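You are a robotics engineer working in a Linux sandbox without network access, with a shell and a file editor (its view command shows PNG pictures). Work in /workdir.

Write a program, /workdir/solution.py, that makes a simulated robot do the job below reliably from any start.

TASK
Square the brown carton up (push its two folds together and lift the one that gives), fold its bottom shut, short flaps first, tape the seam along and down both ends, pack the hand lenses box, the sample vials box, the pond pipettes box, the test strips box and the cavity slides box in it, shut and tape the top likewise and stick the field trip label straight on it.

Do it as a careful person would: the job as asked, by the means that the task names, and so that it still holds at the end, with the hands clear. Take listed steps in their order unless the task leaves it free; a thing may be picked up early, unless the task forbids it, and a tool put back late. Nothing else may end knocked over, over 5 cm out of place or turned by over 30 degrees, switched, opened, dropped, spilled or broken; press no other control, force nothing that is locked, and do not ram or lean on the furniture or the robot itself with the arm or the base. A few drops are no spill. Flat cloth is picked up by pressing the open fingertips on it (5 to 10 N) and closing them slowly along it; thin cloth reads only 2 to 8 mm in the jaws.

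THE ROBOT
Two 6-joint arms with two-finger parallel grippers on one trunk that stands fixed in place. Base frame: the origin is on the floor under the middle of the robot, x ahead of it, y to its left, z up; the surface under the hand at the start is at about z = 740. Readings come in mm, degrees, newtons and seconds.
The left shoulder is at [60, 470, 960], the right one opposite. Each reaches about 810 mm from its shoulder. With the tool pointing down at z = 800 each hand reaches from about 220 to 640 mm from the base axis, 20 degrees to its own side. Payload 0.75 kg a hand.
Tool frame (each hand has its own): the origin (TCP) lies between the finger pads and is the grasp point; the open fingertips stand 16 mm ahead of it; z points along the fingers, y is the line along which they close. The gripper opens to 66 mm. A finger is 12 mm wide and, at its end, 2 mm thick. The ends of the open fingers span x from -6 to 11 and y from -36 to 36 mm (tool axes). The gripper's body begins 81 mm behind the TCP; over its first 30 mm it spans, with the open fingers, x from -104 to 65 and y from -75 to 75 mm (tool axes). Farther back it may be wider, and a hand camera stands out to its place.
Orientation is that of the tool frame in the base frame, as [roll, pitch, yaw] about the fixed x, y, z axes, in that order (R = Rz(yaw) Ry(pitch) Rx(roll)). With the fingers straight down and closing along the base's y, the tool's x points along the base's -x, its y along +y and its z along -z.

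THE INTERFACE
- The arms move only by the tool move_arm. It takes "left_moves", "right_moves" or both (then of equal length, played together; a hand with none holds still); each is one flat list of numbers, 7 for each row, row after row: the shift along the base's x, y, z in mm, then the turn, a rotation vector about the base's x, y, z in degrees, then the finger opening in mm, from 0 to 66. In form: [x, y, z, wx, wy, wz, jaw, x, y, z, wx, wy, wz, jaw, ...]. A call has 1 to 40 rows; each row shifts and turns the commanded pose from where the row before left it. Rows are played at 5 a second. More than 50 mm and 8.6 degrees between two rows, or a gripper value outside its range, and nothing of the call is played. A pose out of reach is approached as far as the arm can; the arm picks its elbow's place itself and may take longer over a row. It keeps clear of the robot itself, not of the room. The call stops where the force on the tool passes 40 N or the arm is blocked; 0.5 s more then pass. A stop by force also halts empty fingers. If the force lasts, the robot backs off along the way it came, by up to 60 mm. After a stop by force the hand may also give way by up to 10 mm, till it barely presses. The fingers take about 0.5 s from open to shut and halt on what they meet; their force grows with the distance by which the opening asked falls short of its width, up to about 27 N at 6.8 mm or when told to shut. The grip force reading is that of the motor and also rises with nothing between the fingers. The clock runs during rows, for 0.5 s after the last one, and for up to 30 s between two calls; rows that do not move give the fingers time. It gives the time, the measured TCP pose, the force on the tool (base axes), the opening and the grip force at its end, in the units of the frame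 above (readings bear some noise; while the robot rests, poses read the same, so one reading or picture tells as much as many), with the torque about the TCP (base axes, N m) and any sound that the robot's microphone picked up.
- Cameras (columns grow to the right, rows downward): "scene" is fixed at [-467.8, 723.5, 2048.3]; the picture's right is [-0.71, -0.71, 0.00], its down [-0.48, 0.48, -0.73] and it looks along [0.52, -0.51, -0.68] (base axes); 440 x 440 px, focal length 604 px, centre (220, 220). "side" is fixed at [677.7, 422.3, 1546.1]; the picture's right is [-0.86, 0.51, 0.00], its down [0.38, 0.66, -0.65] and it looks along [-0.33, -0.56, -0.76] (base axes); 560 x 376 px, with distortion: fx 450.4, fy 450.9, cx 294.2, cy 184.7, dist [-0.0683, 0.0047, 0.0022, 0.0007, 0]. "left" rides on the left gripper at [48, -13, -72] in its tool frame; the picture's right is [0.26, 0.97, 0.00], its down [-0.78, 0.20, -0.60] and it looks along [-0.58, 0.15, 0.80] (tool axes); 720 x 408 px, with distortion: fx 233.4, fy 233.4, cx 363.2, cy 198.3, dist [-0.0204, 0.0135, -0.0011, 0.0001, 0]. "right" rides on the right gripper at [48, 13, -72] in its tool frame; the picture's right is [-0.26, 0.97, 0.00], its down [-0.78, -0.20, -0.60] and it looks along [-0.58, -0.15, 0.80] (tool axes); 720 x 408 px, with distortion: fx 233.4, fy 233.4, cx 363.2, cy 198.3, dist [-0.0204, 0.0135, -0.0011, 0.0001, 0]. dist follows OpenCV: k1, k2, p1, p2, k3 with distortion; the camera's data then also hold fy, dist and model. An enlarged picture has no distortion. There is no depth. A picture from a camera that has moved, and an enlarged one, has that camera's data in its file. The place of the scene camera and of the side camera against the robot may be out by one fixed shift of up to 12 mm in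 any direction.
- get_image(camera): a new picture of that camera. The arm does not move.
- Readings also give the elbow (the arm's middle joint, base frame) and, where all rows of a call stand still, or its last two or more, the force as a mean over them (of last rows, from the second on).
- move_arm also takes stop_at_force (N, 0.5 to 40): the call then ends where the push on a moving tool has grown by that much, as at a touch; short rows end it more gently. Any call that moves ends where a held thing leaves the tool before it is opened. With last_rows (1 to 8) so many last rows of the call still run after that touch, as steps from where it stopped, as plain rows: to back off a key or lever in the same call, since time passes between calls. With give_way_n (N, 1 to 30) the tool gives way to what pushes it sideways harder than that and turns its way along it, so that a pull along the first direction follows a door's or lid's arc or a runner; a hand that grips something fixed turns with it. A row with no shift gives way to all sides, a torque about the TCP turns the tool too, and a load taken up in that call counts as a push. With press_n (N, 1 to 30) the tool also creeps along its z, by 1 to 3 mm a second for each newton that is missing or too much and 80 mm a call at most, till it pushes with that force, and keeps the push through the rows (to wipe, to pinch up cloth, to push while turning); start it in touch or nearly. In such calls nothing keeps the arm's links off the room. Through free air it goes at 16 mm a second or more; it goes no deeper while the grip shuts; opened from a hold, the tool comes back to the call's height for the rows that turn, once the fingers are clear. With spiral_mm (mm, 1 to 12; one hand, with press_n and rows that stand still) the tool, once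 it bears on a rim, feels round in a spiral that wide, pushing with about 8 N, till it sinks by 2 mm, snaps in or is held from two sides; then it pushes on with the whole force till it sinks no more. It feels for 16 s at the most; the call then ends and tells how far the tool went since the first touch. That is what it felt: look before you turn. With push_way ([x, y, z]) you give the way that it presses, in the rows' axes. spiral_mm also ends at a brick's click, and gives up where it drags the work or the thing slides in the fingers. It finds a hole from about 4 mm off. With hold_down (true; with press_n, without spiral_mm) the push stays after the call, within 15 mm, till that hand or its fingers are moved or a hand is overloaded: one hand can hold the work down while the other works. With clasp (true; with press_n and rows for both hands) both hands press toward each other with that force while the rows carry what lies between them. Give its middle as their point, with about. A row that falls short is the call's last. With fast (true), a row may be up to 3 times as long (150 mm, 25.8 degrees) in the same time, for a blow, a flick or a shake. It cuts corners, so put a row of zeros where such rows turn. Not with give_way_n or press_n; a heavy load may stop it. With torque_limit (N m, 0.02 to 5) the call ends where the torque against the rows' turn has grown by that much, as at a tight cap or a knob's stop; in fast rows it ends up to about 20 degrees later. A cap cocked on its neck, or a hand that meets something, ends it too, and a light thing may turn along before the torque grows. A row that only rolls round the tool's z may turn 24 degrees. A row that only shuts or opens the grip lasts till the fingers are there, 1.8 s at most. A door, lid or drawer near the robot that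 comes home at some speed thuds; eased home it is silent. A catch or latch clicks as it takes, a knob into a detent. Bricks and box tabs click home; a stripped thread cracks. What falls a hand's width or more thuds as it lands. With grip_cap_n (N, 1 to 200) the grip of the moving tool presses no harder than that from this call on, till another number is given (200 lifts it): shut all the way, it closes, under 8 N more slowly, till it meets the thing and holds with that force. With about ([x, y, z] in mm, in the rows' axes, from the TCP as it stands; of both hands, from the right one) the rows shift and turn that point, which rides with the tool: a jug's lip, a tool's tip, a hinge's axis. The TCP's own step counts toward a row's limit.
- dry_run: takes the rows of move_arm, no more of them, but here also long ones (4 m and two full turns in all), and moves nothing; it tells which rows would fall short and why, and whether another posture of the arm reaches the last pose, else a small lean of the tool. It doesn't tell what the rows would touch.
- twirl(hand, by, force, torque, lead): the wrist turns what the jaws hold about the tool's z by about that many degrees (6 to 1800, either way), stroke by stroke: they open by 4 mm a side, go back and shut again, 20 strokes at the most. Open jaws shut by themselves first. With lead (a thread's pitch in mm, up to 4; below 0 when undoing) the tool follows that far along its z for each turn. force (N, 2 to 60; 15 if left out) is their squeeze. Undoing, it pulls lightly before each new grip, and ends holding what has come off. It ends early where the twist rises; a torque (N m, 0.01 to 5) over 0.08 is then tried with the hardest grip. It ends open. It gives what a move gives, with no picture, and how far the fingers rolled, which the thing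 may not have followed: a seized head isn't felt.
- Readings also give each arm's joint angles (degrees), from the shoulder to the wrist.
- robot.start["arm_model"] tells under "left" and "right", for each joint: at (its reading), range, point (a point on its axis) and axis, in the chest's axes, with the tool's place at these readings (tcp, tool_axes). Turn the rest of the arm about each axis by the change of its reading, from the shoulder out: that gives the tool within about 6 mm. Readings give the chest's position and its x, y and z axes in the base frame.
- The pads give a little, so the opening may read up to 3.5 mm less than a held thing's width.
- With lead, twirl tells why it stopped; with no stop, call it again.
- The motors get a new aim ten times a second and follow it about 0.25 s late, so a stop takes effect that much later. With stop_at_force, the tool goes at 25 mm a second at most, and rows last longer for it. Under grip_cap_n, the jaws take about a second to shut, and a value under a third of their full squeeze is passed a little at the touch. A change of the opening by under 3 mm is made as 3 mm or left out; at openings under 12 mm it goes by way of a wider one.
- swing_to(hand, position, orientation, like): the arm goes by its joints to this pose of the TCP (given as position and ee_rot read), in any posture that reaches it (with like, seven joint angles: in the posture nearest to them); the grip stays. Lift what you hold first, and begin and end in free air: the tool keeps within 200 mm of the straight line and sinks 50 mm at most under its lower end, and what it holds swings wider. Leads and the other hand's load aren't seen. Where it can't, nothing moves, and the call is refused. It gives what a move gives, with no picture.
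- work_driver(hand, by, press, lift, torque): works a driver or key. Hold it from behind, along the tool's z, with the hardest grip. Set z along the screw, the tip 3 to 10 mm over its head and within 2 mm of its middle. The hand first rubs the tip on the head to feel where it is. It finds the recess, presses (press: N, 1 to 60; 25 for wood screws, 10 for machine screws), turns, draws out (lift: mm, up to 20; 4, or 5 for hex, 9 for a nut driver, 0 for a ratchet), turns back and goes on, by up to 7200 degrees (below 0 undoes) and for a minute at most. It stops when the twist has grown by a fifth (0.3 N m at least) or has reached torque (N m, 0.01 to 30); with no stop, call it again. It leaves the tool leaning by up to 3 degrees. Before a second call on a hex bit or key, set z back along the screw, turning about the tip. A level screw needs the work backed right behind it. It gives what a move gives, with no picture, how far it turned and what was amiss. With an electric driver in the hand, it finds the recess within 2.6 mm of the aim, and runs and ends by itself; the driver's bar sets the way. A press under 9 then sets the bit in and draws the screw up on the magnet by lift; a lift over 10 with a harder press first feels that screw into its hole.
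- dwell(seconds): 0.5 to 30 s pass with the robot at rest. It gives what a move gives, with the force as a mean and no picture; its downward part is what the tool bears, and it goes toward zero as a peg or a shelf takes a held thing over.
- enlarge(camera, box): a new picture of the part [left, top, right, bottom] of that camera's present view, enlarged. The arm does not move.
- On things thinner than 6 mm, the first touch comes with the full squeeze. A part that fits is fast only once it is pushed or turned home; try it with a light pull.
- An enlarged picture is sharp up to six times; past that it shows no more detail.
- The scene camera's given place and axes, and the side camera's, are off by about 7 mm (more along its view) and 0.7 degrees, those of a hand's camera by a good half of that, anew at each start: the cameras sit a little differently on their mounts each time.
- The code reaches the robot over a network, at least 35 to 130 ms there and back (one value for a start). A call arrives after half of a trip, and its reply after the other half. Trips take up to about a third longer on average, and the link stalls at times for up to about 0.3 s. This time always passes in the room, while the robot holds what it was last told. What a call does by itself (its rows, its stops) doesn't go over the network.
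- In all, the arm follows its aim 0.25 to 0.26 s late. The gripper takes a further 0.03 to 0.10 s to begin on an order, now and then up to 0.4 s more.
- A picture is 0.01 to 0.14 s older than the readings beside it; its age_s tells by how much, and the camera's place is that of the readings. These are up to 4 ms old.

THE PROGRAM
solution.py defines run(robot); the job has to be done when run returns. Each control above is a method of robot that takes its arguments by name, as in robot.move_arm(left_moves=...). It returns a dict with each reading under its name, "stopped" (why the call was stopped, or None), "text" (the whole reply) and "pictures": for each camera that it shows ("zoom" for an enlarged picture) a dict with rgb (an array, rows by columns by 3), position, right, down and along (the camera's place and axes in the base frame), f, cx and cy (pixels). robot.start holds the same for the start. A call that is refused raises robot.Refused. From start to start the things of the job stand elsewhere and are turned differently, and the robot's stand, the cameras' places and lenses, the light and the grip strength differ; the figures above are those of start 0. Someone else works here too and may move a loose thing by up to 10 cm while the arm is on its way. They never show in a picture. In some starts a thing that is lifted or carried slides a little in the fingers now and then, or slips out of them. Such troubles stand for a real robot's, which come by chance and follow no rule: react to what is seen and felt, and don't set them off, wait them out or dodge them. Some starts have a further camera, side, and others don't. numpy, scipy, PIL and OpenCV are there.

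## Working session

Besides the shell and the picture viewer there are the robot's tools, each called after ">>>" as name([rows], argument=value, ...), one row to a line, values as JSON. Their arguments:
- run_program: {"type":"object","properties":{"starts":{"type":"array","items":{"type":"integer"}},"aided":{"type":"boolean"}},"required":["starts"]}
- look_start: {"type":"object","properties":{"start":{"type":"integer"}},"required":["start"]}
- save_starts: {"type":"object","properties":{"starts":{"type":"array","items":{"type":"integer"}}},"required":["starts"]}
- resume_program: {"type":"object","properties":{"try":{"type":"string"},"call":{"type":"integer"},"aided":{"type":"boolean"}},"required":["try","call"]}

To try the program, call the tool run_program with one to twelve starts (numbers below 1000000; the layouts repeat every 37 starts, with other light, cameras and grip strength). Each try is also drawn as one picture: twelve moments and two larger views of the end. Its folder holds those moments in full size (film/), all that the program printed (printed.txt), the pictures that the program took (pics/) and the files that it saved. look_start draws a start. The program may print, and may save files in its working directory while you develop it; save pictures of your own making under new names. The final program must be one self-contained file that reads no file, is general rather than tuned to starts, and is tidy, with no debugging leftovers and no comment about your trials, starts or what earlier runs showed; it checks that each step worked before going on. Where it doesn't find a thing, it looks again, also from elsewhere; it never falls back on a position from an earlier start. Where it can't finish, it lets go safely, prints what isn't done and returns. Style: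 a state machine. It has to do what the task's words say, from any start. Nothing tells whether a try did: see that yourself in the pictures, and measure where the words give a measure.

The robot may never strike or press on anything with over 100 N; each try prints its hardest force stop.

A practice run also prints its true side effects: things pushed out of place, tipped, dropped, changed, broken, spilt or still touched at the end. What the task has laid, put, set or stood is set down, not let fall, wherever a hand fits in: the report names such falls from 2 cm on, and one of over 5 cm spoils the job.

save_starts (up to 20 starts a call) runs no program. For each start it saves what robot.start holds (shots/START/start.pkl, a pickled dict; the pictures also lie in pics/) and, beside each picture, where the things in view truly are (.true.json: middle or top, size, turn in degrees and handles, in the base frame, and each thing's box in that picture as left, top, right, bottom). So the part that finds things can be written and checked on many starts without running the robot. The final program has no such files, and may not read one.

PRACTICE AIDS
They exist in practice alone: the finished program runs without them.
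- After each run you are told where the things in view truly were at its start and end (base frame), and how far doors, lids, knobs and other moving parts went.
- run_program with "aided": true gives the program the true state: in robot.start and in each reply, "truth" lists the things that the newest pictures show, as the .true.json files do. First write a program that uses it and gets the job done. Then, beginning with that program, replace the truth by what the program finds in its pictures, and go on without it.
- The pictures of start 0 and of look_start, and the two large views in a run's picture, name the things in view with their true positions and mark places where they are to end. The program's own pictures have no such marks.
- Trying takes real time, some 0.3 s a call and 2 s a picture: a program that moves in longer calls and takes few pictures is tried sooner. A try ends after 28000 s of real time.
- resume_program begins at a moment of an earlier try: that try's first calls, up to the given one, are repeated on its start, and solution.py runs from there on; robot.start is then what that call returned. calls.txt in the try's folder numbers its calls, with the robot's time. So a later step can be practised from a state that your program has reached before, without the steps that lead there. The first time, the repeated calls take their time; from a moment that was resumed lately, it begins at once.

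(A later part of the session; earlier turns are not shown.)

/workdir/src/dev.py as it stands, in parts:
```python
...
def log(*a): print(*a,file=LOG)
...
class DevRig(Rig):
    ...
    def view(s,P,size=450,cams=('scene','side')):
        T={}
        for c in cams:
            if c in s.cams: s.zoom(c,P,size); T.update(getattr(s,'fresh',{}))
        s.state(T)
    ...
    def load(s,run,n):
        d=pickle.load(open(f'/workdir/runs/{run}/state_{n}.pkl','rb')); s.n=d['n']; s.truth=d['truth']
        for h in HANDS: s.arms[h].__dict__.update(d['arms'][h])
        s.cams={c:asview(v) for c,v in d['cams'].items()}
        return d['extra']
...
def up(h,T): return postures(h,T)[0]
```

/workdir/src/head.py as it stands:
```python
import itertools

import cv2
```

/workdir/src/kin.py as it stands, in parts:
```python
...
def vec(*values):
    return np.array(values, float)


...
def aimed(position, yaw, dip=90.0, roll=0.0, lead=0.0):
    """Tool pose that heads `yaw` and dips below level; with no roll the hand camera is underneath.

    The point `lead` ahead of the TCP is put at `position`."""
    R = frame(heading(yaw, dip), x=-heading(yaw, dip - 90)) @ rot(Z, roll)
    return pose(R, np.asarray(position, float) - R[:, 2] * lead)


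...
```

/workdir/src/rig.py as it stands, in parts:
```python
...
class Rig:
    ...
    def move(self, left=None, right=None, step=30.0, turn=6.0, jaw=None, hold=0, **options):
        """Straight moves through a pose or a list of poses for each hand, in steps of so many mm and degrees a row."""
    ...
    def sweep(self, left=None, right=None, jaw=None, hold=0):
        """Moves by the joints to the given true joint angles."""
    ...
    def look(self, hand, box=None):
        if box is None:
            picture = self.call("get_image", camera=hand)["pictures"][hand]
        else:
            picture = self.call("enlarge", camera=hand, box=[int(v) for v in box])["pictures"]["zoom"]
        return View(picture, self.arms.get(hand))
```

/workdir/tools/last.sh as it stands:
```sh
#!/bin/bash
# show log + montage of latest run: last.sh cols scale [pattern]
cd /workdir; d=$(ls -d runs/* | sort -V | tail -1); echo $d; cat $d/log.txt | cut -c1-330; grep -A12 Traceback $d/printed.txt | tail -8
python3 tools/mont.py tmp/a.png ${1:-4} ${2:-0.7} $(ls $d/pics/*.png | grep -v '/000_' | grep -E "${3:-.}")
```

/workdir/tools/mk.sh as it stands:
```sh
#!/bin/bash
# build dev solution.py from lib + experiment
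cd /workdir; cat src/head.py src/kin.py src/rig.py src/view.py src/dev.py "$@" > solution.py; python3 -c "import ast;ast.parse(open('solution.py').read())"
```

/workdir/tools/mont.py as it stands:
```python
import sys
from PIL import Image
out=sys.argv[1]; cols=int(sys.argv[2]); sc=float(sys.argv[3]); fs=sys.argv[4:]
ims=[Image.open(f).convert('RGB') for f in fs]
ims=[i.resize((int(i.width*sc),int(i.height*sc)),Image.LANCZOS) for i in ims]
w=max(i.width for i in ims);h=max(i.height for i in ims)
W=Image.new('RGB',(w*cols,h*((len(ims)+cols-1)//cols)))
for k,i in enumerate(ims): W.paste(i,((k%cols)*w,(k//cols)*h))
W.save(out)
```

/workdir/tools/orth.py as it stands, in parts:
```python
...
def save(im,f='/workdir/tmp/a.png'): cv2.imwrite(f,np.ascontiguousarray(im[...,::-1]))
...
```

```bash
cd /workdir && tools/last.sh 3 0.7
```

```text
runs/014_start8
32 t51 l p[359.   -0.  867.5] e[-1.  -0.3 -3.8] F[-5.  7.  3.] w40.0 r p[ 379.9 -399.2  873.3] e[-0.1 -0.1 -2.2] F[ 0. -0.  3.] w40.0 
33 t54 l p[360.1  -5.6 760.1] e[ 0.1 -1.9  1.8] F[-6.  9. 10.] w40.0 r p[ 378.8 -398.8  760.2] e[-1.2  0.4  0.7] F[-3. -3. 16.] w39.5 
   TRUTH {'brown carton': ([390.0, -133.0, 743.0], -90.0, 0), 'red tape gun': ([439.0, -519.0, 769.0], 10.0, 0)} Bw=178 Fb=0 Lb=0 Lt=0 Lw=2 Rb=-0 Rt=-0 Rw=2
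38 t56 l p[365.1  -9.2 759.9] e[5.1 2.5 1.6] F[-6. 10.  8.] w39.8 r p[ 380.2 -397.3  760.3] e[  0.2 -14.2   0.8] F[-14. -12.  24.] w37.8 
   TRUTH {'brown carton': ([390.0, -133.0, 743.0], -90.0, 0)} Bb=0 Bw=178 Fb=0 Lb=0 Lt=0 Lw=2 Rb=-0 Rw=2
40 t57 r p[ 379.9 -378.1  783.7] e[-0.1 -0.4 -0.5] F[-0. -1. -6.] w40.0 
   TRUTH {'brown carton': ([390.0, -132.0, 743.0], -90.0, 0)} Bb=0 Bw=178 Fb=0 Lb=0 Lt=0 Lw=2 Rb=-0 Rw=2
42 t59 r p[ 380.2 -338.5  835. ] e[ 0.2 -0.7 -0.9] F[ 0.  0. -6.] w40.0 
   TRUTH {'brown carton': ([390.0, -132.0, 743.0], -90.0, 0)} Bb=0 Bw=178 Fb=0 Lb=0 Lt=0 Lw=2 Rb=-0 Rw=2
SAVED 43
44 t61 r p[ 380.4 -286.   870.4] e[ 0.4 -0.1  1.5] F[-2. -1. -4.] w40.0 
   TRUTH {'brown carton': ([390.0, -132.0, 743.0], -90.0, 0)} Bb=0 Bw=178 Fb=0 Lb=0 Lt=0 Lw=2 Rb=-0 Rw=2
```

View /workdir/tmp/a.png

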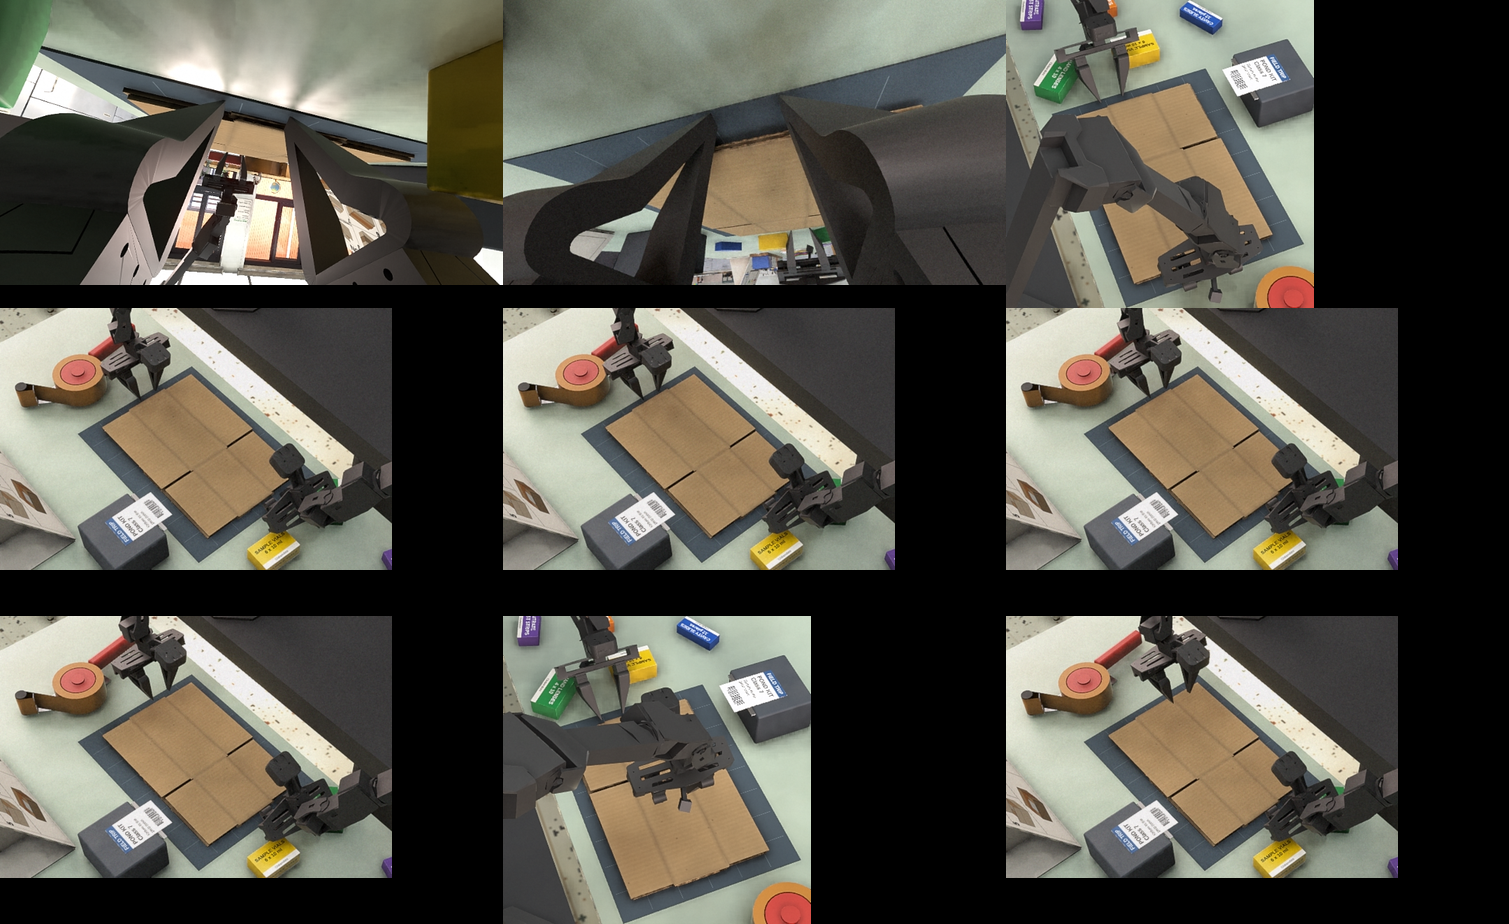

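```bash
cd /workdir && cat > exp/e9.py <<'EOF'
def run(robot):
    g=DevRig(robot); g.load('011_start8',31)
    C=vec(390,-133,740)
    P=lambda u,v,w: C+vec(v,-u,w)
    L=lambda u,w,dip=45: aimed(P(u,-30,w),-90,dip,lead=16)
    R=lambda u,w,dip=75: aimed(P(u,-10,w),90,dip,lead=16)
    g.sweep(left=up('left',L(-122,120)),right=up('right',R(262,120)),jaw={'left':40,'right':40})
    g.move(left=L(-118,25),right=R(262,25),step=25)
    g.move(left=L(-118,11),right=R(262,8),step=5,hold=1)
    g.move(left=L(-110,11),right=R(246,8),step=4,hold=1)
    g.look('left'); g.look('right');g.view(P(70,0,40),520,('side',))
    def at(a):
        below=min(25,a*0.8); 
        return R(105+142*np.cos(np.radians(a))-1-0.27*below,8+142*np.sin(np.radians(a))-below)
    g.move(right=[at(a) for a in range(3,16,3)],step=8,hold=1); g.view(P(70,0,40),520,('side',))
    g.move(right=[at(a) for a in range(20,46,5)],step=15,hold=1); g.view(P(70,0,40),520,('side',))
    g.save()
    g.move(right=[at(a) for a in range(50,71,5)],step=15,hold=1); g.view(P(70,0,40),520)
EOF
tools/mk.sh exp/e9.py
```

```text
(no output)
```

>>> resume_program(try="011_start8", call=31, aided=true)

```text
start 8: the program ran to its end; ended at 62 s after 14 calls; force stops 0; side effects: none; picture: runs/015_start8/film.png
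truly, at the start (base frame, mm): brown carton middle [390.0, -133.0, 743.0], turned -90.0 degrees; hand lenses box middle [283.0, 62.0, 756.0], turned -134.0 degrees; brown carton inside top [350.0, -133.0, 815.0], turned -90.0 degrees; sample vials box middle [438.0, 75.0, 757.0], turned 179.0 degrees; pond pipettes box middle [421.0, 240.0, 754.0], turned -88.0 degrees; test strips box middle [286.0, 250.0, 753.0], turned -109.0 degrees; cavity slides box middle [590.0, 115.0, 751.0], turned 120.0 degrees; field trip label middle [598.0, -108.0, 815.0], turned -90.0 degrees; brown carton back wall middle [390.0, -273.0, 752.0], turned to 178.0 degrees (shut 90.0, open 0.0); brown carton back top flap middle [471.0, -273.0, 752.0], turned to 0.0 degrees (shut 90.0, open 0.0); brown carton front top flap middle [471.0, -133.0, 743.0], turned to 0.0 degrees (shut 90.0, open 0.0); brown carton left wall middle [390.0, -98.0, 750.0], turned to 2.0 degrees (shut 90.0, open 0.0); brown carton back bottom flap middle [309.0, -273.0, 752.0], turned to 0.0 degrees (shut 90.0, open 0.0); brown carton left top flap middle [467.0, -98.0, 750.0], turned to 0.0 degrees (shut 90.0, open 0.0); brown carton front bottom flap middle [309.0, -133.0, 743.0], turned to 0.0 degrees (shut 90.0, open 0.0); brown carton left bottom flap middle [313.0, -98.0, 750.0], turned to 0.0 degrees (shut 90.0, open 0.0)
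truly, at the end (base frame, mm): brown carton middle [390.0, -131.0, 743.0], turned -90.0 degrees; hand lenses box middle [283.0, 62.0, 756.0], turned -134.0 degrees; brown carton inside top [351.0, -131.0, 815.0], turned -90.0 degrees; sample vials box middle [438.0, 75.0, 757.0], turned 179.0 degrees; pond pipettes box middle [421.0, 240.0, 754.0], turned -88.0 degrees; test strips box middle [286.0, 250.0, 753.0], turned -109.0 degrees; cavity slides box middle [590.0, 115.0, 751.0], turned 120.0 degrees; field trip label middle [598.0, -108.0, 815.0], turned -90.0 degrees; brown carton left wall middle [390.0, -96.0, 750.0], turned to 2.0 degrees (shut 90.0, open 0.0); brown carton left bottom flap middle [313.0, -96.0, 750.0], turned to 0.0 degrees (shut 90.0, open 0.0); brown carton back wall middle [390.0, -271.0, 752.0], turned to 178.0 degrees (shut 90.0, open 0.0); brown carton front bottom flap middle [309.0, -131.0, 743.0], turned to 0.0 degrees (shut 90.0, open 0.0); brown carton back bottom flap middle [309.0, -271.0, 752.0], turned to 0.0 degrees (shut 90.0, open 0.0); brown carton left top flap middle [468.0, -96.0, 750.0], turned to 0.0 degrees (shut 90.0, open 0.0); brown carton back top flap middle [471.0, -271.0, 752.0], turned to 0.0 degrees (shut 90.0, open 0.0); brown carton front top flap middle [472.0, -131.0, 743.0], turned to 0.0 degrees (shut 90.0, open 0.0)
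truly, parts that move: brown carton back wall turns from 90 (shut) to 0 (open) degrees: 178 at the start, 178 to 178 on the way, 178 at the end; brown carton back top flap turns from 90 (shut) to 0 (open) degrees: 0 at the start, 0 to 0 on the way, 0 at the end; brown carton front top flap turns from 90 (shut) to 0 (open) degrees: 0 at the start, 0 to 0 on the way, 0 at the end; brown carton left wall turns from 90 (shut) to 0 (open) degrees: 2 at the start, 2 to 2 on the way, 2 at the end; brown carton back bottom flap turns from 90 (shut) to 0 (open) degrees: 0 at the start, 0 to 0 on the way, 0 at the end; brown carton left top flap turns from 90 (shut) to 0 (open) degrees: 0 at the start, 0 to 0 on the way, 0 at the end; brown carton front bottom flap turns from 90 (shut) to 0 (open) degrees: 0 at the start, 0 to 0 on the way, 0 at the end; brown carton left bottom flap turns from 90 (shut) to 0 (open) degrees: 0 at the start, 0 to 0 on the way, 0 at the end
```

```bash
cd /workdir && tools/last.sh 4 0.6
```

```text
runs/015_start8
32 t51 l p[359.   -0.  867.5] e[-1.  -0.3 -3.8] F[-5.  7.  3.] w40.0 r p[ 379.9 -399.2  873.3] e[-0.1 -0.1 -2.2] F[ 0. -0.  3.] w40.0 
33 t53 l p[359.   -0.9 773.7] e[-1.   2.8 -2.6] F[-4.  6.  4.] w40.0 r p[ 377.5 -398.3  779.7] e[-2.5  0.8 -0.7] F[ 2. -1.  3.] w40.0 
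34 t54 l p[360.2  -3.9 760.9] e[ 0.2 -0.3 -1.5] F[-4.  5.  6.] w40.0 r p[ 376.7 -398.   761.4] e[-3.3  1.2 -2.1] F[-0. -0.  4.] w40.0 
35 t56 l p[359.3 -10.  760.3] e[-0.7  1.7 -2. ] F[-4.  6.  4.] w40.0 r p[ 379.  -384.   761.1] e[-1.  -0.9 -2.4] F[-5. -2.  4.] w40.0 
   TRUTH {'brown carton': ([390.0, -132.0, 743.0], -90.0, 0)} Bb=0 Bw=178 Fb=0 Lb=0 Lw=2 Rb=-0 Rt=-0 Rw=2
39 t58 r p[ 380.5 -375.3  787.9] e[ 0.5 -0.2 -0.3] F[ 0. -1. -7.] w40.0 
   TRUTH {'brown carton': ([390.0, -131.0, 743.0], -90.0, 0)} Bb=0 Bw=178 Fb=0 Lb=0 Lw=2 Rb=-0 Rt=-0 Rw=2
41 t60 r p[ 379.1 -334.9  837.6] e[-0.9 -0.1 -1.3] F[ 0. -0. -7.] w40.0 
   TRUTH {'brown carton': ([390.0, -131.0, 743.0], -90.0, 0)} Bb=0 Bw=178 Fb=0 Lb=0 Lw=2 Rb=-0 Rt=-0 Rw=2
SAVED 42
43 t62 r p[ 379.5 -282.3  871.1] e[-0.5  0.7 -0.8] F[-1.  0. -6.] w40.0 
   TRUTH {'brown carton': ([390.0, -131.0, 743.0], -90.0, 0)} Bb=0 Bw=178 Fb=0 Lb=0 Lt=0 Lw=2 Rb=-0 Rw=2
```

View /workdir/tmp/a.png

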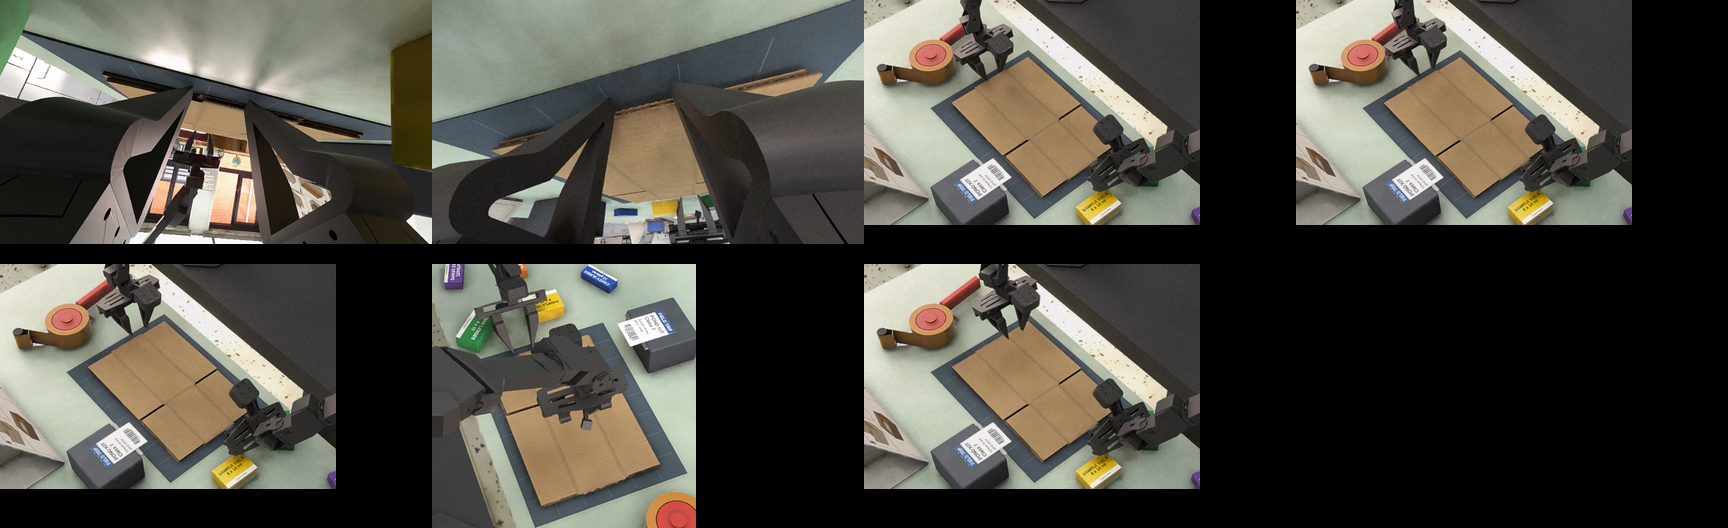

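```bash
cd /workdir && cat > exp/e9.py <<'EOF'
def run(robot):
    g=DevRig(robot); g.load('011_start8',31)
    C=vec(390,-133,740)
    P=lambda u,v,w: C+vec(v,-u,w)
    L=lambda u,w,dip=45: aimed(P(u,-30,w),-90,dip,lead=16)
    R=lambda u,w,dip=75: aimed(P(u,-10,w),90,dip,lead=16)
    g.sweep(left=up('left',L(-122,120)),right=up('right',R(262,120)),jaw={'left':40,'right':40})
    g.move(left=L(-118,25),right=R(262,25),step=25)
    g.move(left=L(-118,11),right=R(262,8),step=5,hold=1)
    g.move(left=L(-106,11),right=R(238,8),step=4,hold=1)
    g.view(P(70,0,40),520,('side',))
    def at(a):
        below=min(25,a*0.8); 
        return R(105+142*np.cos(np.radians(a))-9-0.27*below,8+142*np.sin(np.radians(a))-below)
    g.move(right=[at(a) for a in range(3,16,3)],step=8,hold=1); g.view(P(70,0,40),520,('side',))
    g.move(right=[at(a) for a in range(20,46,5)],step=15,hold=1); g.view(P(70,0,40),520,('side',))
    g.save()
    g.move(right=[at(a) for a in range(50,71,5)],step=15,hold=1); g.view(P(70,0,40),520)
EOF
tools/mk.sh exp/e9.py
```

```text
(no output)
```

>>> resume_program(try="011_start8", call=31, aided=true)

```text
start 8: the program ran to its end; ended at 62 s after 12 calls; force stops 0; side effects: none; picture: runs/016_start8/film.png
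truly, at the start (base frame, mm): brown carton middle [390.0, -133.0, 743.0], turned -90.0 degrees; hand lenses box middle [283.0, 62.0, 756.0], turned -134.0 degrees; brown carton inside top [350.0, -133.0, 815.0], turned -90.0 degrees; sample vials box middle [438.0, 75.0, 757.0], turned 179.0 degrees; pond pipettes box middle [421.0, 240.0, 754.0], turned -88.0 degrees; test strips box middle [286.0, 250.0, 753.0], turned -109.0 degrees; cavity slides box middle [590.0, 115.0, 751.0], turned 120.0 degrees; field trip label middle [598.0, -108.0, 815.0], turned -90.0 degrees; brown carton back wall middle [390.0, -273.0, 752.0], turned to 178.0 degrees (shut 90.0, open 0.0); brown carton back top flap middle [471.0, -273.0, 752.0], turned to 0.0 degrees (shut 90.0, open 0.0); brown carton front top flap middle [471.0, -133.0, 743.0], turned to 0.0 degrees (shut 90.0, open 0.0); brown carton left wall middle [390.0, -98.0, 750.0], turned to 2.0 degrees (shut 90.0, open 0.0); brown carton back bottom flap middle [309.0, -273.0, 752.0], turned to 0.0 degrees (shut 90.0, open 0.0); brown carton left top flap middle [467.0, -98.0, 750.0], turned to 0.0 degrees (shut 90.0, open 0.0); brown carton front bottom flap middle [309.0, -133.0, 743.0], turned to 0.0 degrees (shut 90.0, open 0.0); brown carton left bottom flap middle [313.0, -98.0, 750.0], turned to 0.0 degrees (shut 90.0, open 0.0)
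truly, at the end (base frame, mm): brown carton middle [413.0, -115.0, 744.0], turned -90.0 degrees; hand lenses box middle [283.0, 62.0, 756.0], turned -134.0 degrees; brown carton inside top [373.0, -116.0, 816.0], turned -90.0 degrees; sample vials box middle [444.0, 81.0, 757.0], turned 179.0 degrees; pond pipettes box middle [421.0, 240.0, 754.0], turned -88.0 degrees; test strips box middle [286.0, 250.0, 753.0], turned -109.0 degrees; cavity slides box middle [590.0, 115.0, 751.0], turned 120.0 degrees; field trip label middle [598.0, -108.0, 815.0], turned -90.0 degrees; brown carton left wall middle [413.0, -80.0, 750.0], turned to 1.9 degrees (shut 90.0, open 0.0); brown carton left bottom flap middle [335.0, -80.0, 750.0], turned to 1.1 degrees (shut 90.0, open 0.0); brown carton front bottom flap middle [331.0, -115.0, 743.0], turned to -0.7 degrees (shut 90.0, open 0.0); brown carton right wall middle [413.0, -290.0, 746.0], turned to 1.9 degrees (shut 90.0, open 0.0); brown carton left top flap middle [490.0, -80.0, 750.0], turned to 0.0 degrees (shut 90.0, open 0.0); brown carton right bottom flap middle [336.0, -290.0, 746.0], turned to -0.1 degrees (shut 90.0, open 0.0); brown carton back wall middle [413.0, -255.0, 752.0], turned to 178.1 degrees (shut 90.0, open 0.0); brown carton right top flap middle [490.0, -290.0, 745.0], turned to -0.1 degrees (shut 90.0, open 0.0)
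truly, parts that move: brown carton back wall turns from 90 (shut) to 0 (open) degrees: 178 at the start, 178 to 178.1 on the way, 178.1 at the end; brown carton back top flap turns from 90 (shut) to 0 (open) degrees: 0 at the start, 0 to 0 on the way, 0 at the end; brown carton front top flap turns from 90 (shut) to 0 (open) degrees: 0 at the start, 0 to 0 on the way, 0 at the end; brown carton left wall turns from 90 (shut) to 0 (open) degrees: 2 at the start, 1.9 to 2 on the way, 1.9 at the end; brown carton back bottom flap turns from 90 (shut) to 0 (open) degrees: 0 at the start, 0 to 0 on the way, 0 at the end; brown carton left top flap turns from 90 (shut) to 0 (open) degrees: 0 at the start, 0 to 0 on the way, 0 at the end; brown carton front bottom flap turns from 90 (shut) to 0 (open) degrees: 0 at the start, -0.7 to 0 on the way, -0.7 at the end; brown carton left bottom flap turns from 90 (shut) to 0 (open) degrees: 0 at the start, 0 to 1.1 on the way, 1.1 at the end
```

```bash
cd /workdir && tools/last.sh 3 0.7
```

```text
runs/016_start8
32 t51 l p[359.   -0.  867.5] e[-1.  -0.3 -3.8] F[-5.  7.  3.] w40.0 r p[ 379.9 -399.2  873.3] e[-0.1 -0.1 -2.2] F[ 0. -0.  3.] w40.0 
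33 t53 l p[359.   -0.9 773.7] e[-1.   2.8 -2.6] F[-4.  6.  4.] w40.0 r p[ 377.5 -398.3  779.7] e[-2.5  0.8 -0.7] F[ 2. -1.  3.] w40.0 
34 t54 l p[360.2  -3.9 760.9] e[ 0.2 -0.3 -1.5] F[-4.  5.  6.] w40.0 r p[ 376.7 -398.   761.4] e[-3.3  1.2 -2.1] F[-0. -0.  4.] w40.0 
35 t56 l p[360.1 -12.9 760.4] e[ 0.1  2.8 -1.9] F[-5.  9.  6.] w39.8 r p[ 380.  -378.9  760.9] e[ 0.  -3.7 -2.5] F[-5. -5.  4.] w40.0 
   TRUTH {'brown carton': ([392.0, -128.0, 743.0], -90.0, 0), 'red tape gun': ([439.0, -519.0, 769.0], 10.0, 0)} Bb=0 Bt=0 Bw=178 Fb=0 Lb=0 Lt=0 Lw=2
37 t58 r p[ 382.5 -375.5  787.8] e[ 2.5 -8.5 -0.4] F[-2. -5. -5.] w40.0 
   TRUTH {'brown carton': ([395.0, -126.0, 752.0], -90.0, 5), 'red tape gun': ([439.0, -519.0, 769.0], 10.0, 0)} Bb=0 Bt=0 Bw=178 Fb=0 Lb=0 Lt=0 Lw=2
39 t60 r p[ 389.5 -362.5  837. ] e[  9.5 -35.7  -1.8] F[ -1. -21.  -2.] w40.0 
   TRUTH {'brown carton': ([403.0, -118.0, 766.0], -91.0, 13)} Bb=0 Bt=0 Bw=178 Fb=-0 Ft=0 Lb=1 Lt=0 Lw=2
SAVED 40
41 t62 r p[ 401.1 -350.2  864. ] e[ 21.1 -75.2  -7.9] F[2. 0. 3.] w40.0 stopped in row 5 (right hand): the arm was blocked (hand on something outside); the commanded pose is now the measured one stops so far=1
   TRUTH {'brown carton': ([413.0, -113.0, 760.0], -90.0, 9)} Bb=0 Bt=0 Bw=178 Fb=-1 Ft=0 Lb=1 Lt=0 Lw=2 Rb=-0 Rt=-0 Rw=2
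```

View /workdir/tmp/a.png

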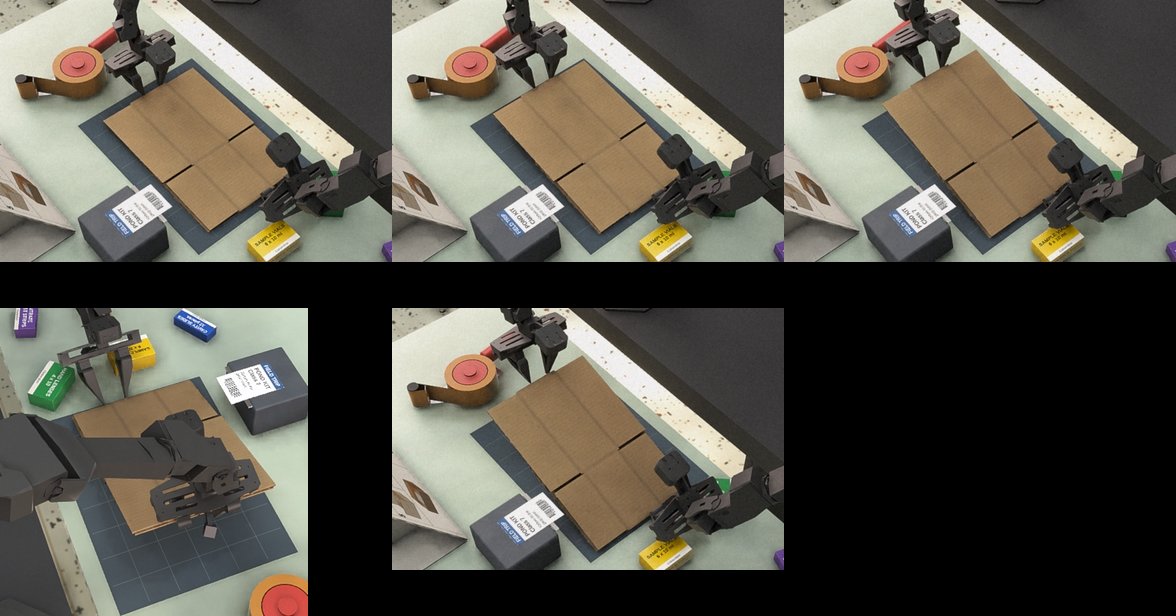

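```bash
cd /workdir && cat > exp/e10.py <<'EOF'
def run(robot):
    g=DevRig(robot); g.load('011_start8',31)
    C=vec(390,-133,740)
    P=lambda u,v,w: C+vec(v,-u,w)
    L=lambda u,w,dip=62: aimed(P(u,-25,w),-90,dip,90,lead=16)
    R=lambda u,w,dip=62: aimed(P(u,-25,w),90,dip,-90,lead=16)
    log(up('left',L(-122,120)),up('right',R(262,120)),L(0,0)[:3,0],R(0,0)[:3,0])
    g.sweep(left=up('left',L(-122,120)),right=up('right',R(262,120)),jaw={'left':0,'right':0})
    g.move(left=L(-115,25),right=R(256,25),step=25)
    g.move(left=L(-115,4),right=R(256,13),step=5,hold=1)
    g.look('left'); g.look('right'); g.look('left',[300,100,480,260]); g.look('right',[240,100,420,260])
    g.save()
    for w in (13,11,15):
        g.move(left=L(-110,4),right=R(252,w),step=4,hold=1)
        for d in (4,10,16):
            g.move(left=L(-105+d,4),right=R(246-d,w),step=4,hold=1)
            g.view(P(70,0,40),520,('side',))
EOF
tools/mk.sh exp/e10.py
```

```text
(no output)
```

>>> resume_program(try="011_start8", call=31, aided=true)

```text
start 8: the program ran to its end; ended at 74 s after 28 calls; force stops 0; side effects: pond box is still touched; pond box left is still touched; picture: runs/017_start8/film.png
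truly, at the start (base frame, mm): brown carton middle [390.0, -133.0, 743.0], turned -90.0 degrees; hand lenses box middle [283.0, 62.0, 756.0], turned -134.0 degrees; brown carton inside top [350.0, -133.0, 815.0], turned -90.0 degrees; sample vials box middle [438.0, 75.0, 757.0], turned 179.0 degrees; pond pipettes box middle [421.0, 240.0, 754.0], turned -88.0 degrees; test strips box middle [286.0, 250.0, 753.0], turned -109.0 degrees; cavity slides box middle [590.0, 115.0, 751.0], turned 120.0 degrees; field trip label middle [598.0, -108.0, 815.0], turned -90.0 degrees; brown carton back wall middle [390.0, -273.0, 752.0], turned to 178.0 degrees (shut 90.0, open 0.0); brown carton back top flap middle [471.0, -273.0, 752.0], turned to 0.0 degrees (shut 90.0, open 0.0); brown carton front top flap middle [471.0, -133.0, 743.0], turned to 0.0 degrees (shut 90.0, open 0.0); brown carton left wall middle [390.0, -98.0, 750.0], turned to 2.0 degrees (shut 90.0, open 0.0); brown carton back bottom flap middle [309.0, -273.0, 752.0], turned to 0.0 degrees (shut 90.0, open 0.0); brown carton left top flap middle [467.0, -98.0, 750.0], turned to 0.0 degrees (shut 90.0, open 0.0); brown carton front bottom flap middle [309.0, -133.0, 743.0], turned to 0.0 degrees (shut 90.0, open 0.0); brown carton left bottom flap middle [313.0, -98.0, 750.0], turned to 0.0 degrees (shut 90.0, open 0.0)
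truly, at the end (base frame, mm): brown carton middle [379.0, -151.0, 743.0], turned -95.0 degrees; hand lenses box middle [283.0, 62.0, 756.0], turned -134.0 degrees; brown carton inside top [340.0, -148.0, 815.0], turned -95.0 degrees; sample vials box middle [438.0, 75.0, 757.0], turned 179.0 degrees; pond pipettes box middle [421.0, 240.0, 754.0], turned -88.0 degrees; test strips box middle [286.0, 250.0, 753.0], turned -109.0 degrees; cavity slides box middle [590.0, 115.0, 751.0], turned 120.0 degrees; field trip label middle [598.0, -108.0, 815.0], turned -90.0 degrees; brown carton right wall middle [365.0, -325.0, 746.0], turned to 2.0 degrees (shut 90.0, open 0.0); brown carton left wall middle [382.0, -116.0, 750.0], turned to 2.0 degrees (shut 90.0, open 0.0); brown carton back wall middle [368.0, -290.0, 752.0], turned to 178.0 degrees (shut 90.0, open 0.0); brown carton right top flap middle [442.0, -332.0, 746.0], turned to -0.0 degrees (shut 90.0, open 0.0); brown carton left bottom flap middle [305.0, -109.0, 750.0], turned to 0.0 degrees (shut 90.0, open 0.0); brown carton back top flap middle [449.0, -297.0, 752.0], turned to 0.0 degrees (shut 90.0, open 0.0); brown carton back bottom flap middle [287.0, -283.0, 752.0], turned to 0.0 degrees (shut 90.0, open 0.0); brown carton front bottom flap middle [298.0, -144.0, 743.0], turned to 0.1 degrees (shut 90.0, open 0.0)
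truly, parts that move: brown carton back wall turns from 90 (shut) to 0 (open) degrees: 178 at the start, 178 to 178 on the way, 178 at the end; brown carton back top flap turns from 90 (shut) to 0 (open) degrees: 0 at the start, 0 to 0 on the way, 0 at the end; brown carton front top flap turns from 90 (shut) to 0 (open) degrees: 0 at the start, 0 to 0 on the way, 0 at the end; brown carton left wall turns from 90 (shut) to 0 (open) degrees: 2 at the start, 2 to 2 on the way, 2 at the end; brown carton back bottom flap turns from 90 (shut) to 0 (open) degrees: 0 at the start, 0 to 0 on the way, 0 at the end; brown carton left top flap turns from 90 (shut) to 0 (open) degrees: 0 at the start, 0 to 0 on the way, 0 at the end; brown carton front bottom flap turns from 90 (shut) to 0 (open) degrees: 0 at the start, 0 to 0.1 on the way, 0.1 at the end; brown carton left bottom flap turns from 90 (shut) to 0 (open) degrees: 0 at the start, 0 to 0 on the way, 0 at the end
```

```bash
cd /workdir && tools/last.sh 4 0.6
```

```text
runs/017_start8
[  51.2   33.5   81.5   24.5   45.2 -143.2] [ -4.9   5.  127.6  34.6  55.4 153. ] [ 1.  0. -0.] [ 1. -0. -0.]
32 t53 l p[362.9  -4.7 872.5] e[-2.1 -1.2 -1.6] F[-6.  8.  2.] w0.0 r p[ 365.8 -402.2  871.9] e[ 0.8  0.3 -2.2] F[ 0. -1.  3.] w0.0 
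33 t55 l p[362.6  -8.2 776.5] e[-2.4  2.3 -2.6] F[-5.  7.  3.] w0.0 r p[ 363.1 -396.1  778.7] e[-1.9  0.4 -0.4] F[ 2. -1.  3.] w0.0 
34 t57 l p[364.  -10.5 757.3] e[-1.  -0.  -0.8] F[-5.  7.  5.] w0.0 r p[ 363.  -395.2  765. ] e[-2.   1.3 -2.1] F[-2. -0.  4.] w0.0 
SAVED 38
39 t58 l p[364.5 -14.  756.7] e[-0.5  1.5 -1.4] F[-6.  9.  2.] w0.0 r p[ 363.6 -392.4  764.1] e[-1.4  0.1 -3. ] F[-2.  0.  2.] w0.0 
40 t60 l p[366.5 -20.8 756.7] e[ 1.5  3.7 -1.4] F[-7. 12.  6.] w0.0 r p[ 364.4 -386.9  764. ] e[-0.6 -4.4 -3.1] F[ 2. -4.  2.] w0.0 
   TRUTH {'brown carton': ([391.0, -134.0, 743.0], -91.0, 0)} Bb=0 Bw=178 Fb=0 Ft=0 Lb=0 Lt=0 Lw=2 Rw=2
42 t61 l p[371.2 -22.  756.5] e[ 6.2  8.4 -1.6] F[-9. 17.  8.] w0.0 r p[ 366.6 -387.9  763.5] e[  1.6 -11.4  -3.7] F[ 1. -9.  3.] w0.0 
   TRUTH {'brown carton': ([394.0, -135.0, 743.0], -91.0, 0)} Bb=0 Bt=0 Bw=178 Fb=0 Lb=0 Lt=0 Lw=2 Rw=2
44 t62 l p[378.  -23.6 756.6] e[13.  12.9 -1.5] F[-8. 21. 11.] w0.0 r p[ 367.9 -388.8  762.8] e[  2.9 -18.3  -4.3] F[ -1. -11.   4.] w0.0 
   TRUTH {'brown carton': ([400.0, -136.0, 743.0], -92.0, 0)} Bb=0 Bt=0 Bw=178 Fb=0 Lb=0 Lt=0 Lw=2 Rw=2
46 t64 l p[365.9 -15.6 756.7] e[ 0.9 -0.1 -1.4] F[  8. -10.  -5.] w0.0 r p[ 362.3 -393.1  761.8] e[-2.7 -0.6 -3.3] F[-2.  1.  2.] w0.0 
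47 t66 l p[366.2 -20.1 756.7] e[ 1.2  4.4 -1.5] F[-8. 12.  6.] w0.0 r p[ 362.4 -386.9  761.6] e[-2.6 -4.4 -3.6] F[-2. -5.  3.] w0.0 
   TRUTH {'brown carton': ([383.0, -134.0, 743.0], -95.0, 0)} Bb=0 Bt=0 Bw=178 Fb=0 Lb=0 Lt=0 Lw=2 Rw=2
49 t67 l p[370.8 -21.5 756.6] e[ 5.8  9.  -1.6] F[-8. 16.  8.] w0.0 r p[ 364.4 -387.3  761.1] e[ -0.6 -10.8  -4.1] F[-2. -7.  3.] w0.0 
   TRUTH {'brown carton': ([387.0, -135.0, 744.0], -95.0, 0)} Bb=0 Bt=0 Bw=178 Fb=0 Lb=0 Lt=0 Lw=2 Rw=2
51 t68 l p[376.3 -23.  756.4] e[11.3 13.5 -1.7] F[-10.  21.  10.] w0.0 r p[ 366.8 -388.6  760.5] e[  1.8 -18.1  -4.6] F[ -3. -14.   4.] w0.0 
   TRUTH {'brown carton': ([392.0, -137.0, 744.0], -95.0, 0)} Bb=0 Bt=0 Bw=178 Fb=0 Lb=0 Lt=0 Lw=2 Rw=2
53 t70 l p[365.1 -15.7 756.7] e[ 0.1 -0.2 -1.4] F[  8. -10.  -6.] w0.0 r p[ 363.4 -392.4  768.1] e[-1.6  0.1 -1. ] F[ 2.  0. -7.] w0.0 
54 t72 l p[366.5 -20.9 756.4] e[ 1.5  3.6 -1.7] F[-8. 14.  6.] w0.0 r p[ 365.9 -386.2  769. ] e[ 0.9 -3.7 -0.1] F[ 4. -4. -2.] w0.0 
   TRUTH {'brown carton': ([382.0, -135.0, 743.0], -95.0, 0)} Bb=0 Bt=0 Bw=178 Fb=0 Lb=0 Lt=0 Lw=2 Rw=2
56 t73 l p[371.3 -23.1 756.6] e[ 6.3  7.4 -1.5] F[-9. 17.  8.] w0.0 r p[ 368.  -386.8  769. ] e[  3.  -10.3  -0.1] F[ 5. -8. -0.] w0.0 
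   TRUTH {'brown carton': ([390.0, -137.0, 743.0], -94.0, 0)} Bb=0 Bt=0 Bw=178 Fb=0 Lb=0 Lt=0 Lw=2 Rw=2
58 t74 l p[362.8 -37.  756.7] e[-2.2 -0.5 -1.4] F[-7.  8.  4.] w0.0 r p[ 366.3 -371.3  770.1] e[ 1.3 -0.8  1. ] F[ 4.  0. -4.] w0.0 
   TRUTH {'brown carton': ([379.0, -151.0, 743.0], -95.0, 0)} Bb=0 Bt=0 Bw=178 Fb=0 Lb=0 Lt=0 Lw=2 Rw=2
```

View /workdir/tmp/a.png

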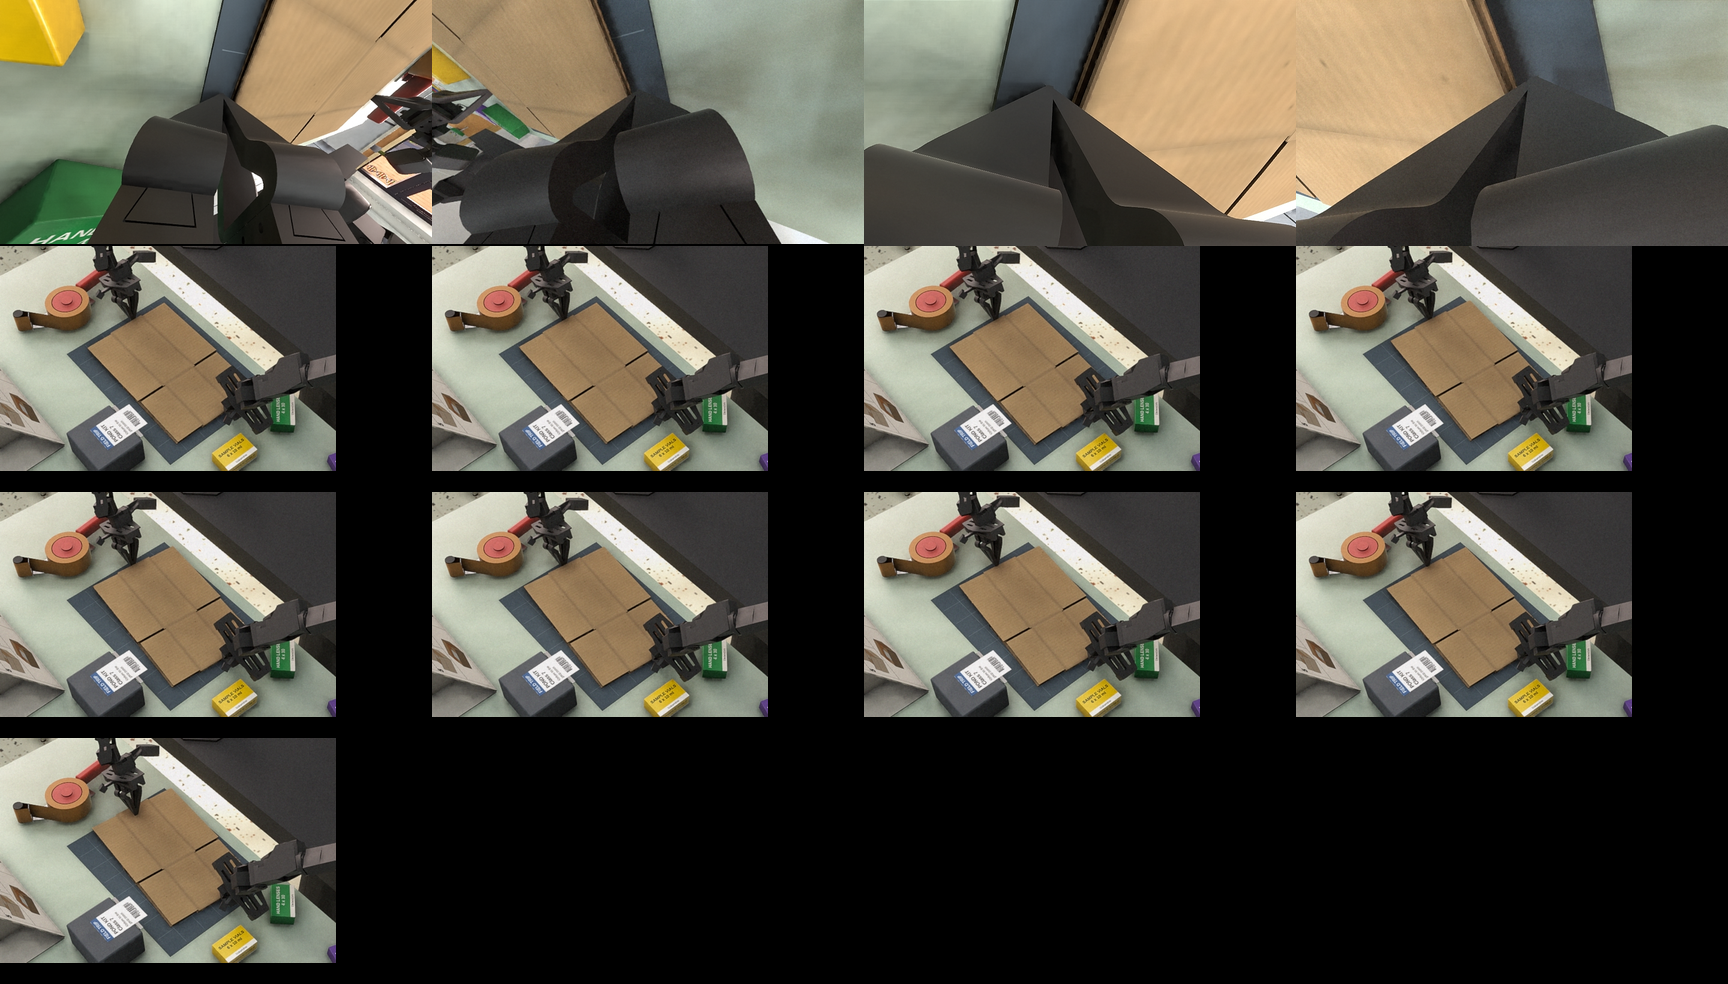

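```bash
cd /workdir && ls runs/017_start8/pics | head -20; python3 tools/mont.py tmp/a.png 2 1.1 runs/017_start8/pics/*zoom.png 2>/dev/null; f=$(ls runs/017_start8/pics/*.png | grep -v /000_ | sed -n 3,4p); python3 tools/mont.py tmp/a.png 2 1.1 $f runs/015_start8/pics/0*_left.png runs/015_start8/pics/0*_right.png
```

```text
044_left.json
044_left.png
045_right.json
045_right.png
046_zoom.json
046_zoom.png
047_zoom.json
047_zoom.png
051_zoom.json
051_zoom.png
053_zoom.json
053_zoom.png
055_zoom.json
055_zoom.png
059_zoom.json
059_zoom.png
061_zoom.json
061_zoom.png
063_zoom.json
063_zoom.png
```

View /workdir/tmp/a.png

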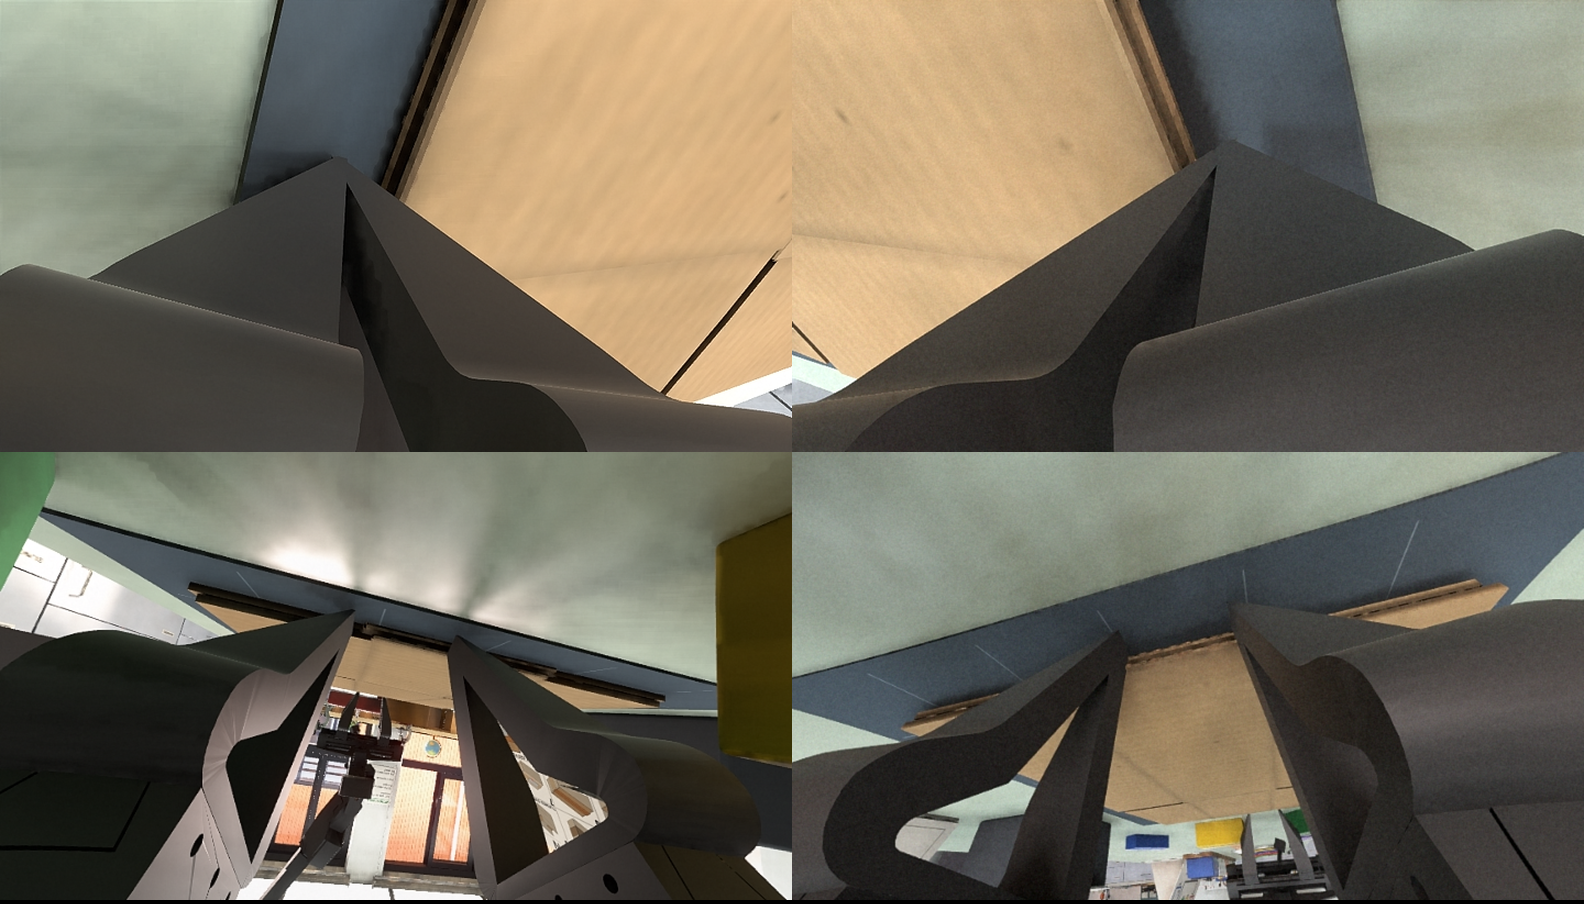

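```bash
cd /workdir && cat > exp/e11.py <<'EOF'
def run(robot):
    g=DevRig(robot); g.load('017_start8',38)
    C=vec(390,-133,740)
    P=lambda u,v,w: C+vec(v,-u,w)
    L=lambda u,w,dip=62,v=-25: aimed(P(u,v,w),-90,dip,90,lead=16)
    R=lambda u,w,dip=62,v=-25: aimed(P(u,v,w),90,dip,-90,lead=16)
    g.move(left=L(-110,4),right=R(252,12),step=4,hold=1)
    g.move(left=L(-90,4,v=-33),right=R(225,12,v=-27),step=4,hold=1); g.view(P(70,0,40),520,('side',))
    for w in (18,26,36,50):
        g.move(right=R(225-(w-12)*0.2,w,v=-27),step=3,hold=2); g.view(P(70,0,40),520,('side',))
    g.look('left',[300,100,480,260]); g.look('right',[240,100,420,260])
    for d in (10,20):
        g.move(left=L(-90+d,4,v=-33-d/2),right=R(217-d,50,v=-27),step=3,hold=2); g.view(P(70,0,40),520,('side',))
EOF
tools/mk.sh exp/e11.py
```

```text
(no output)
```

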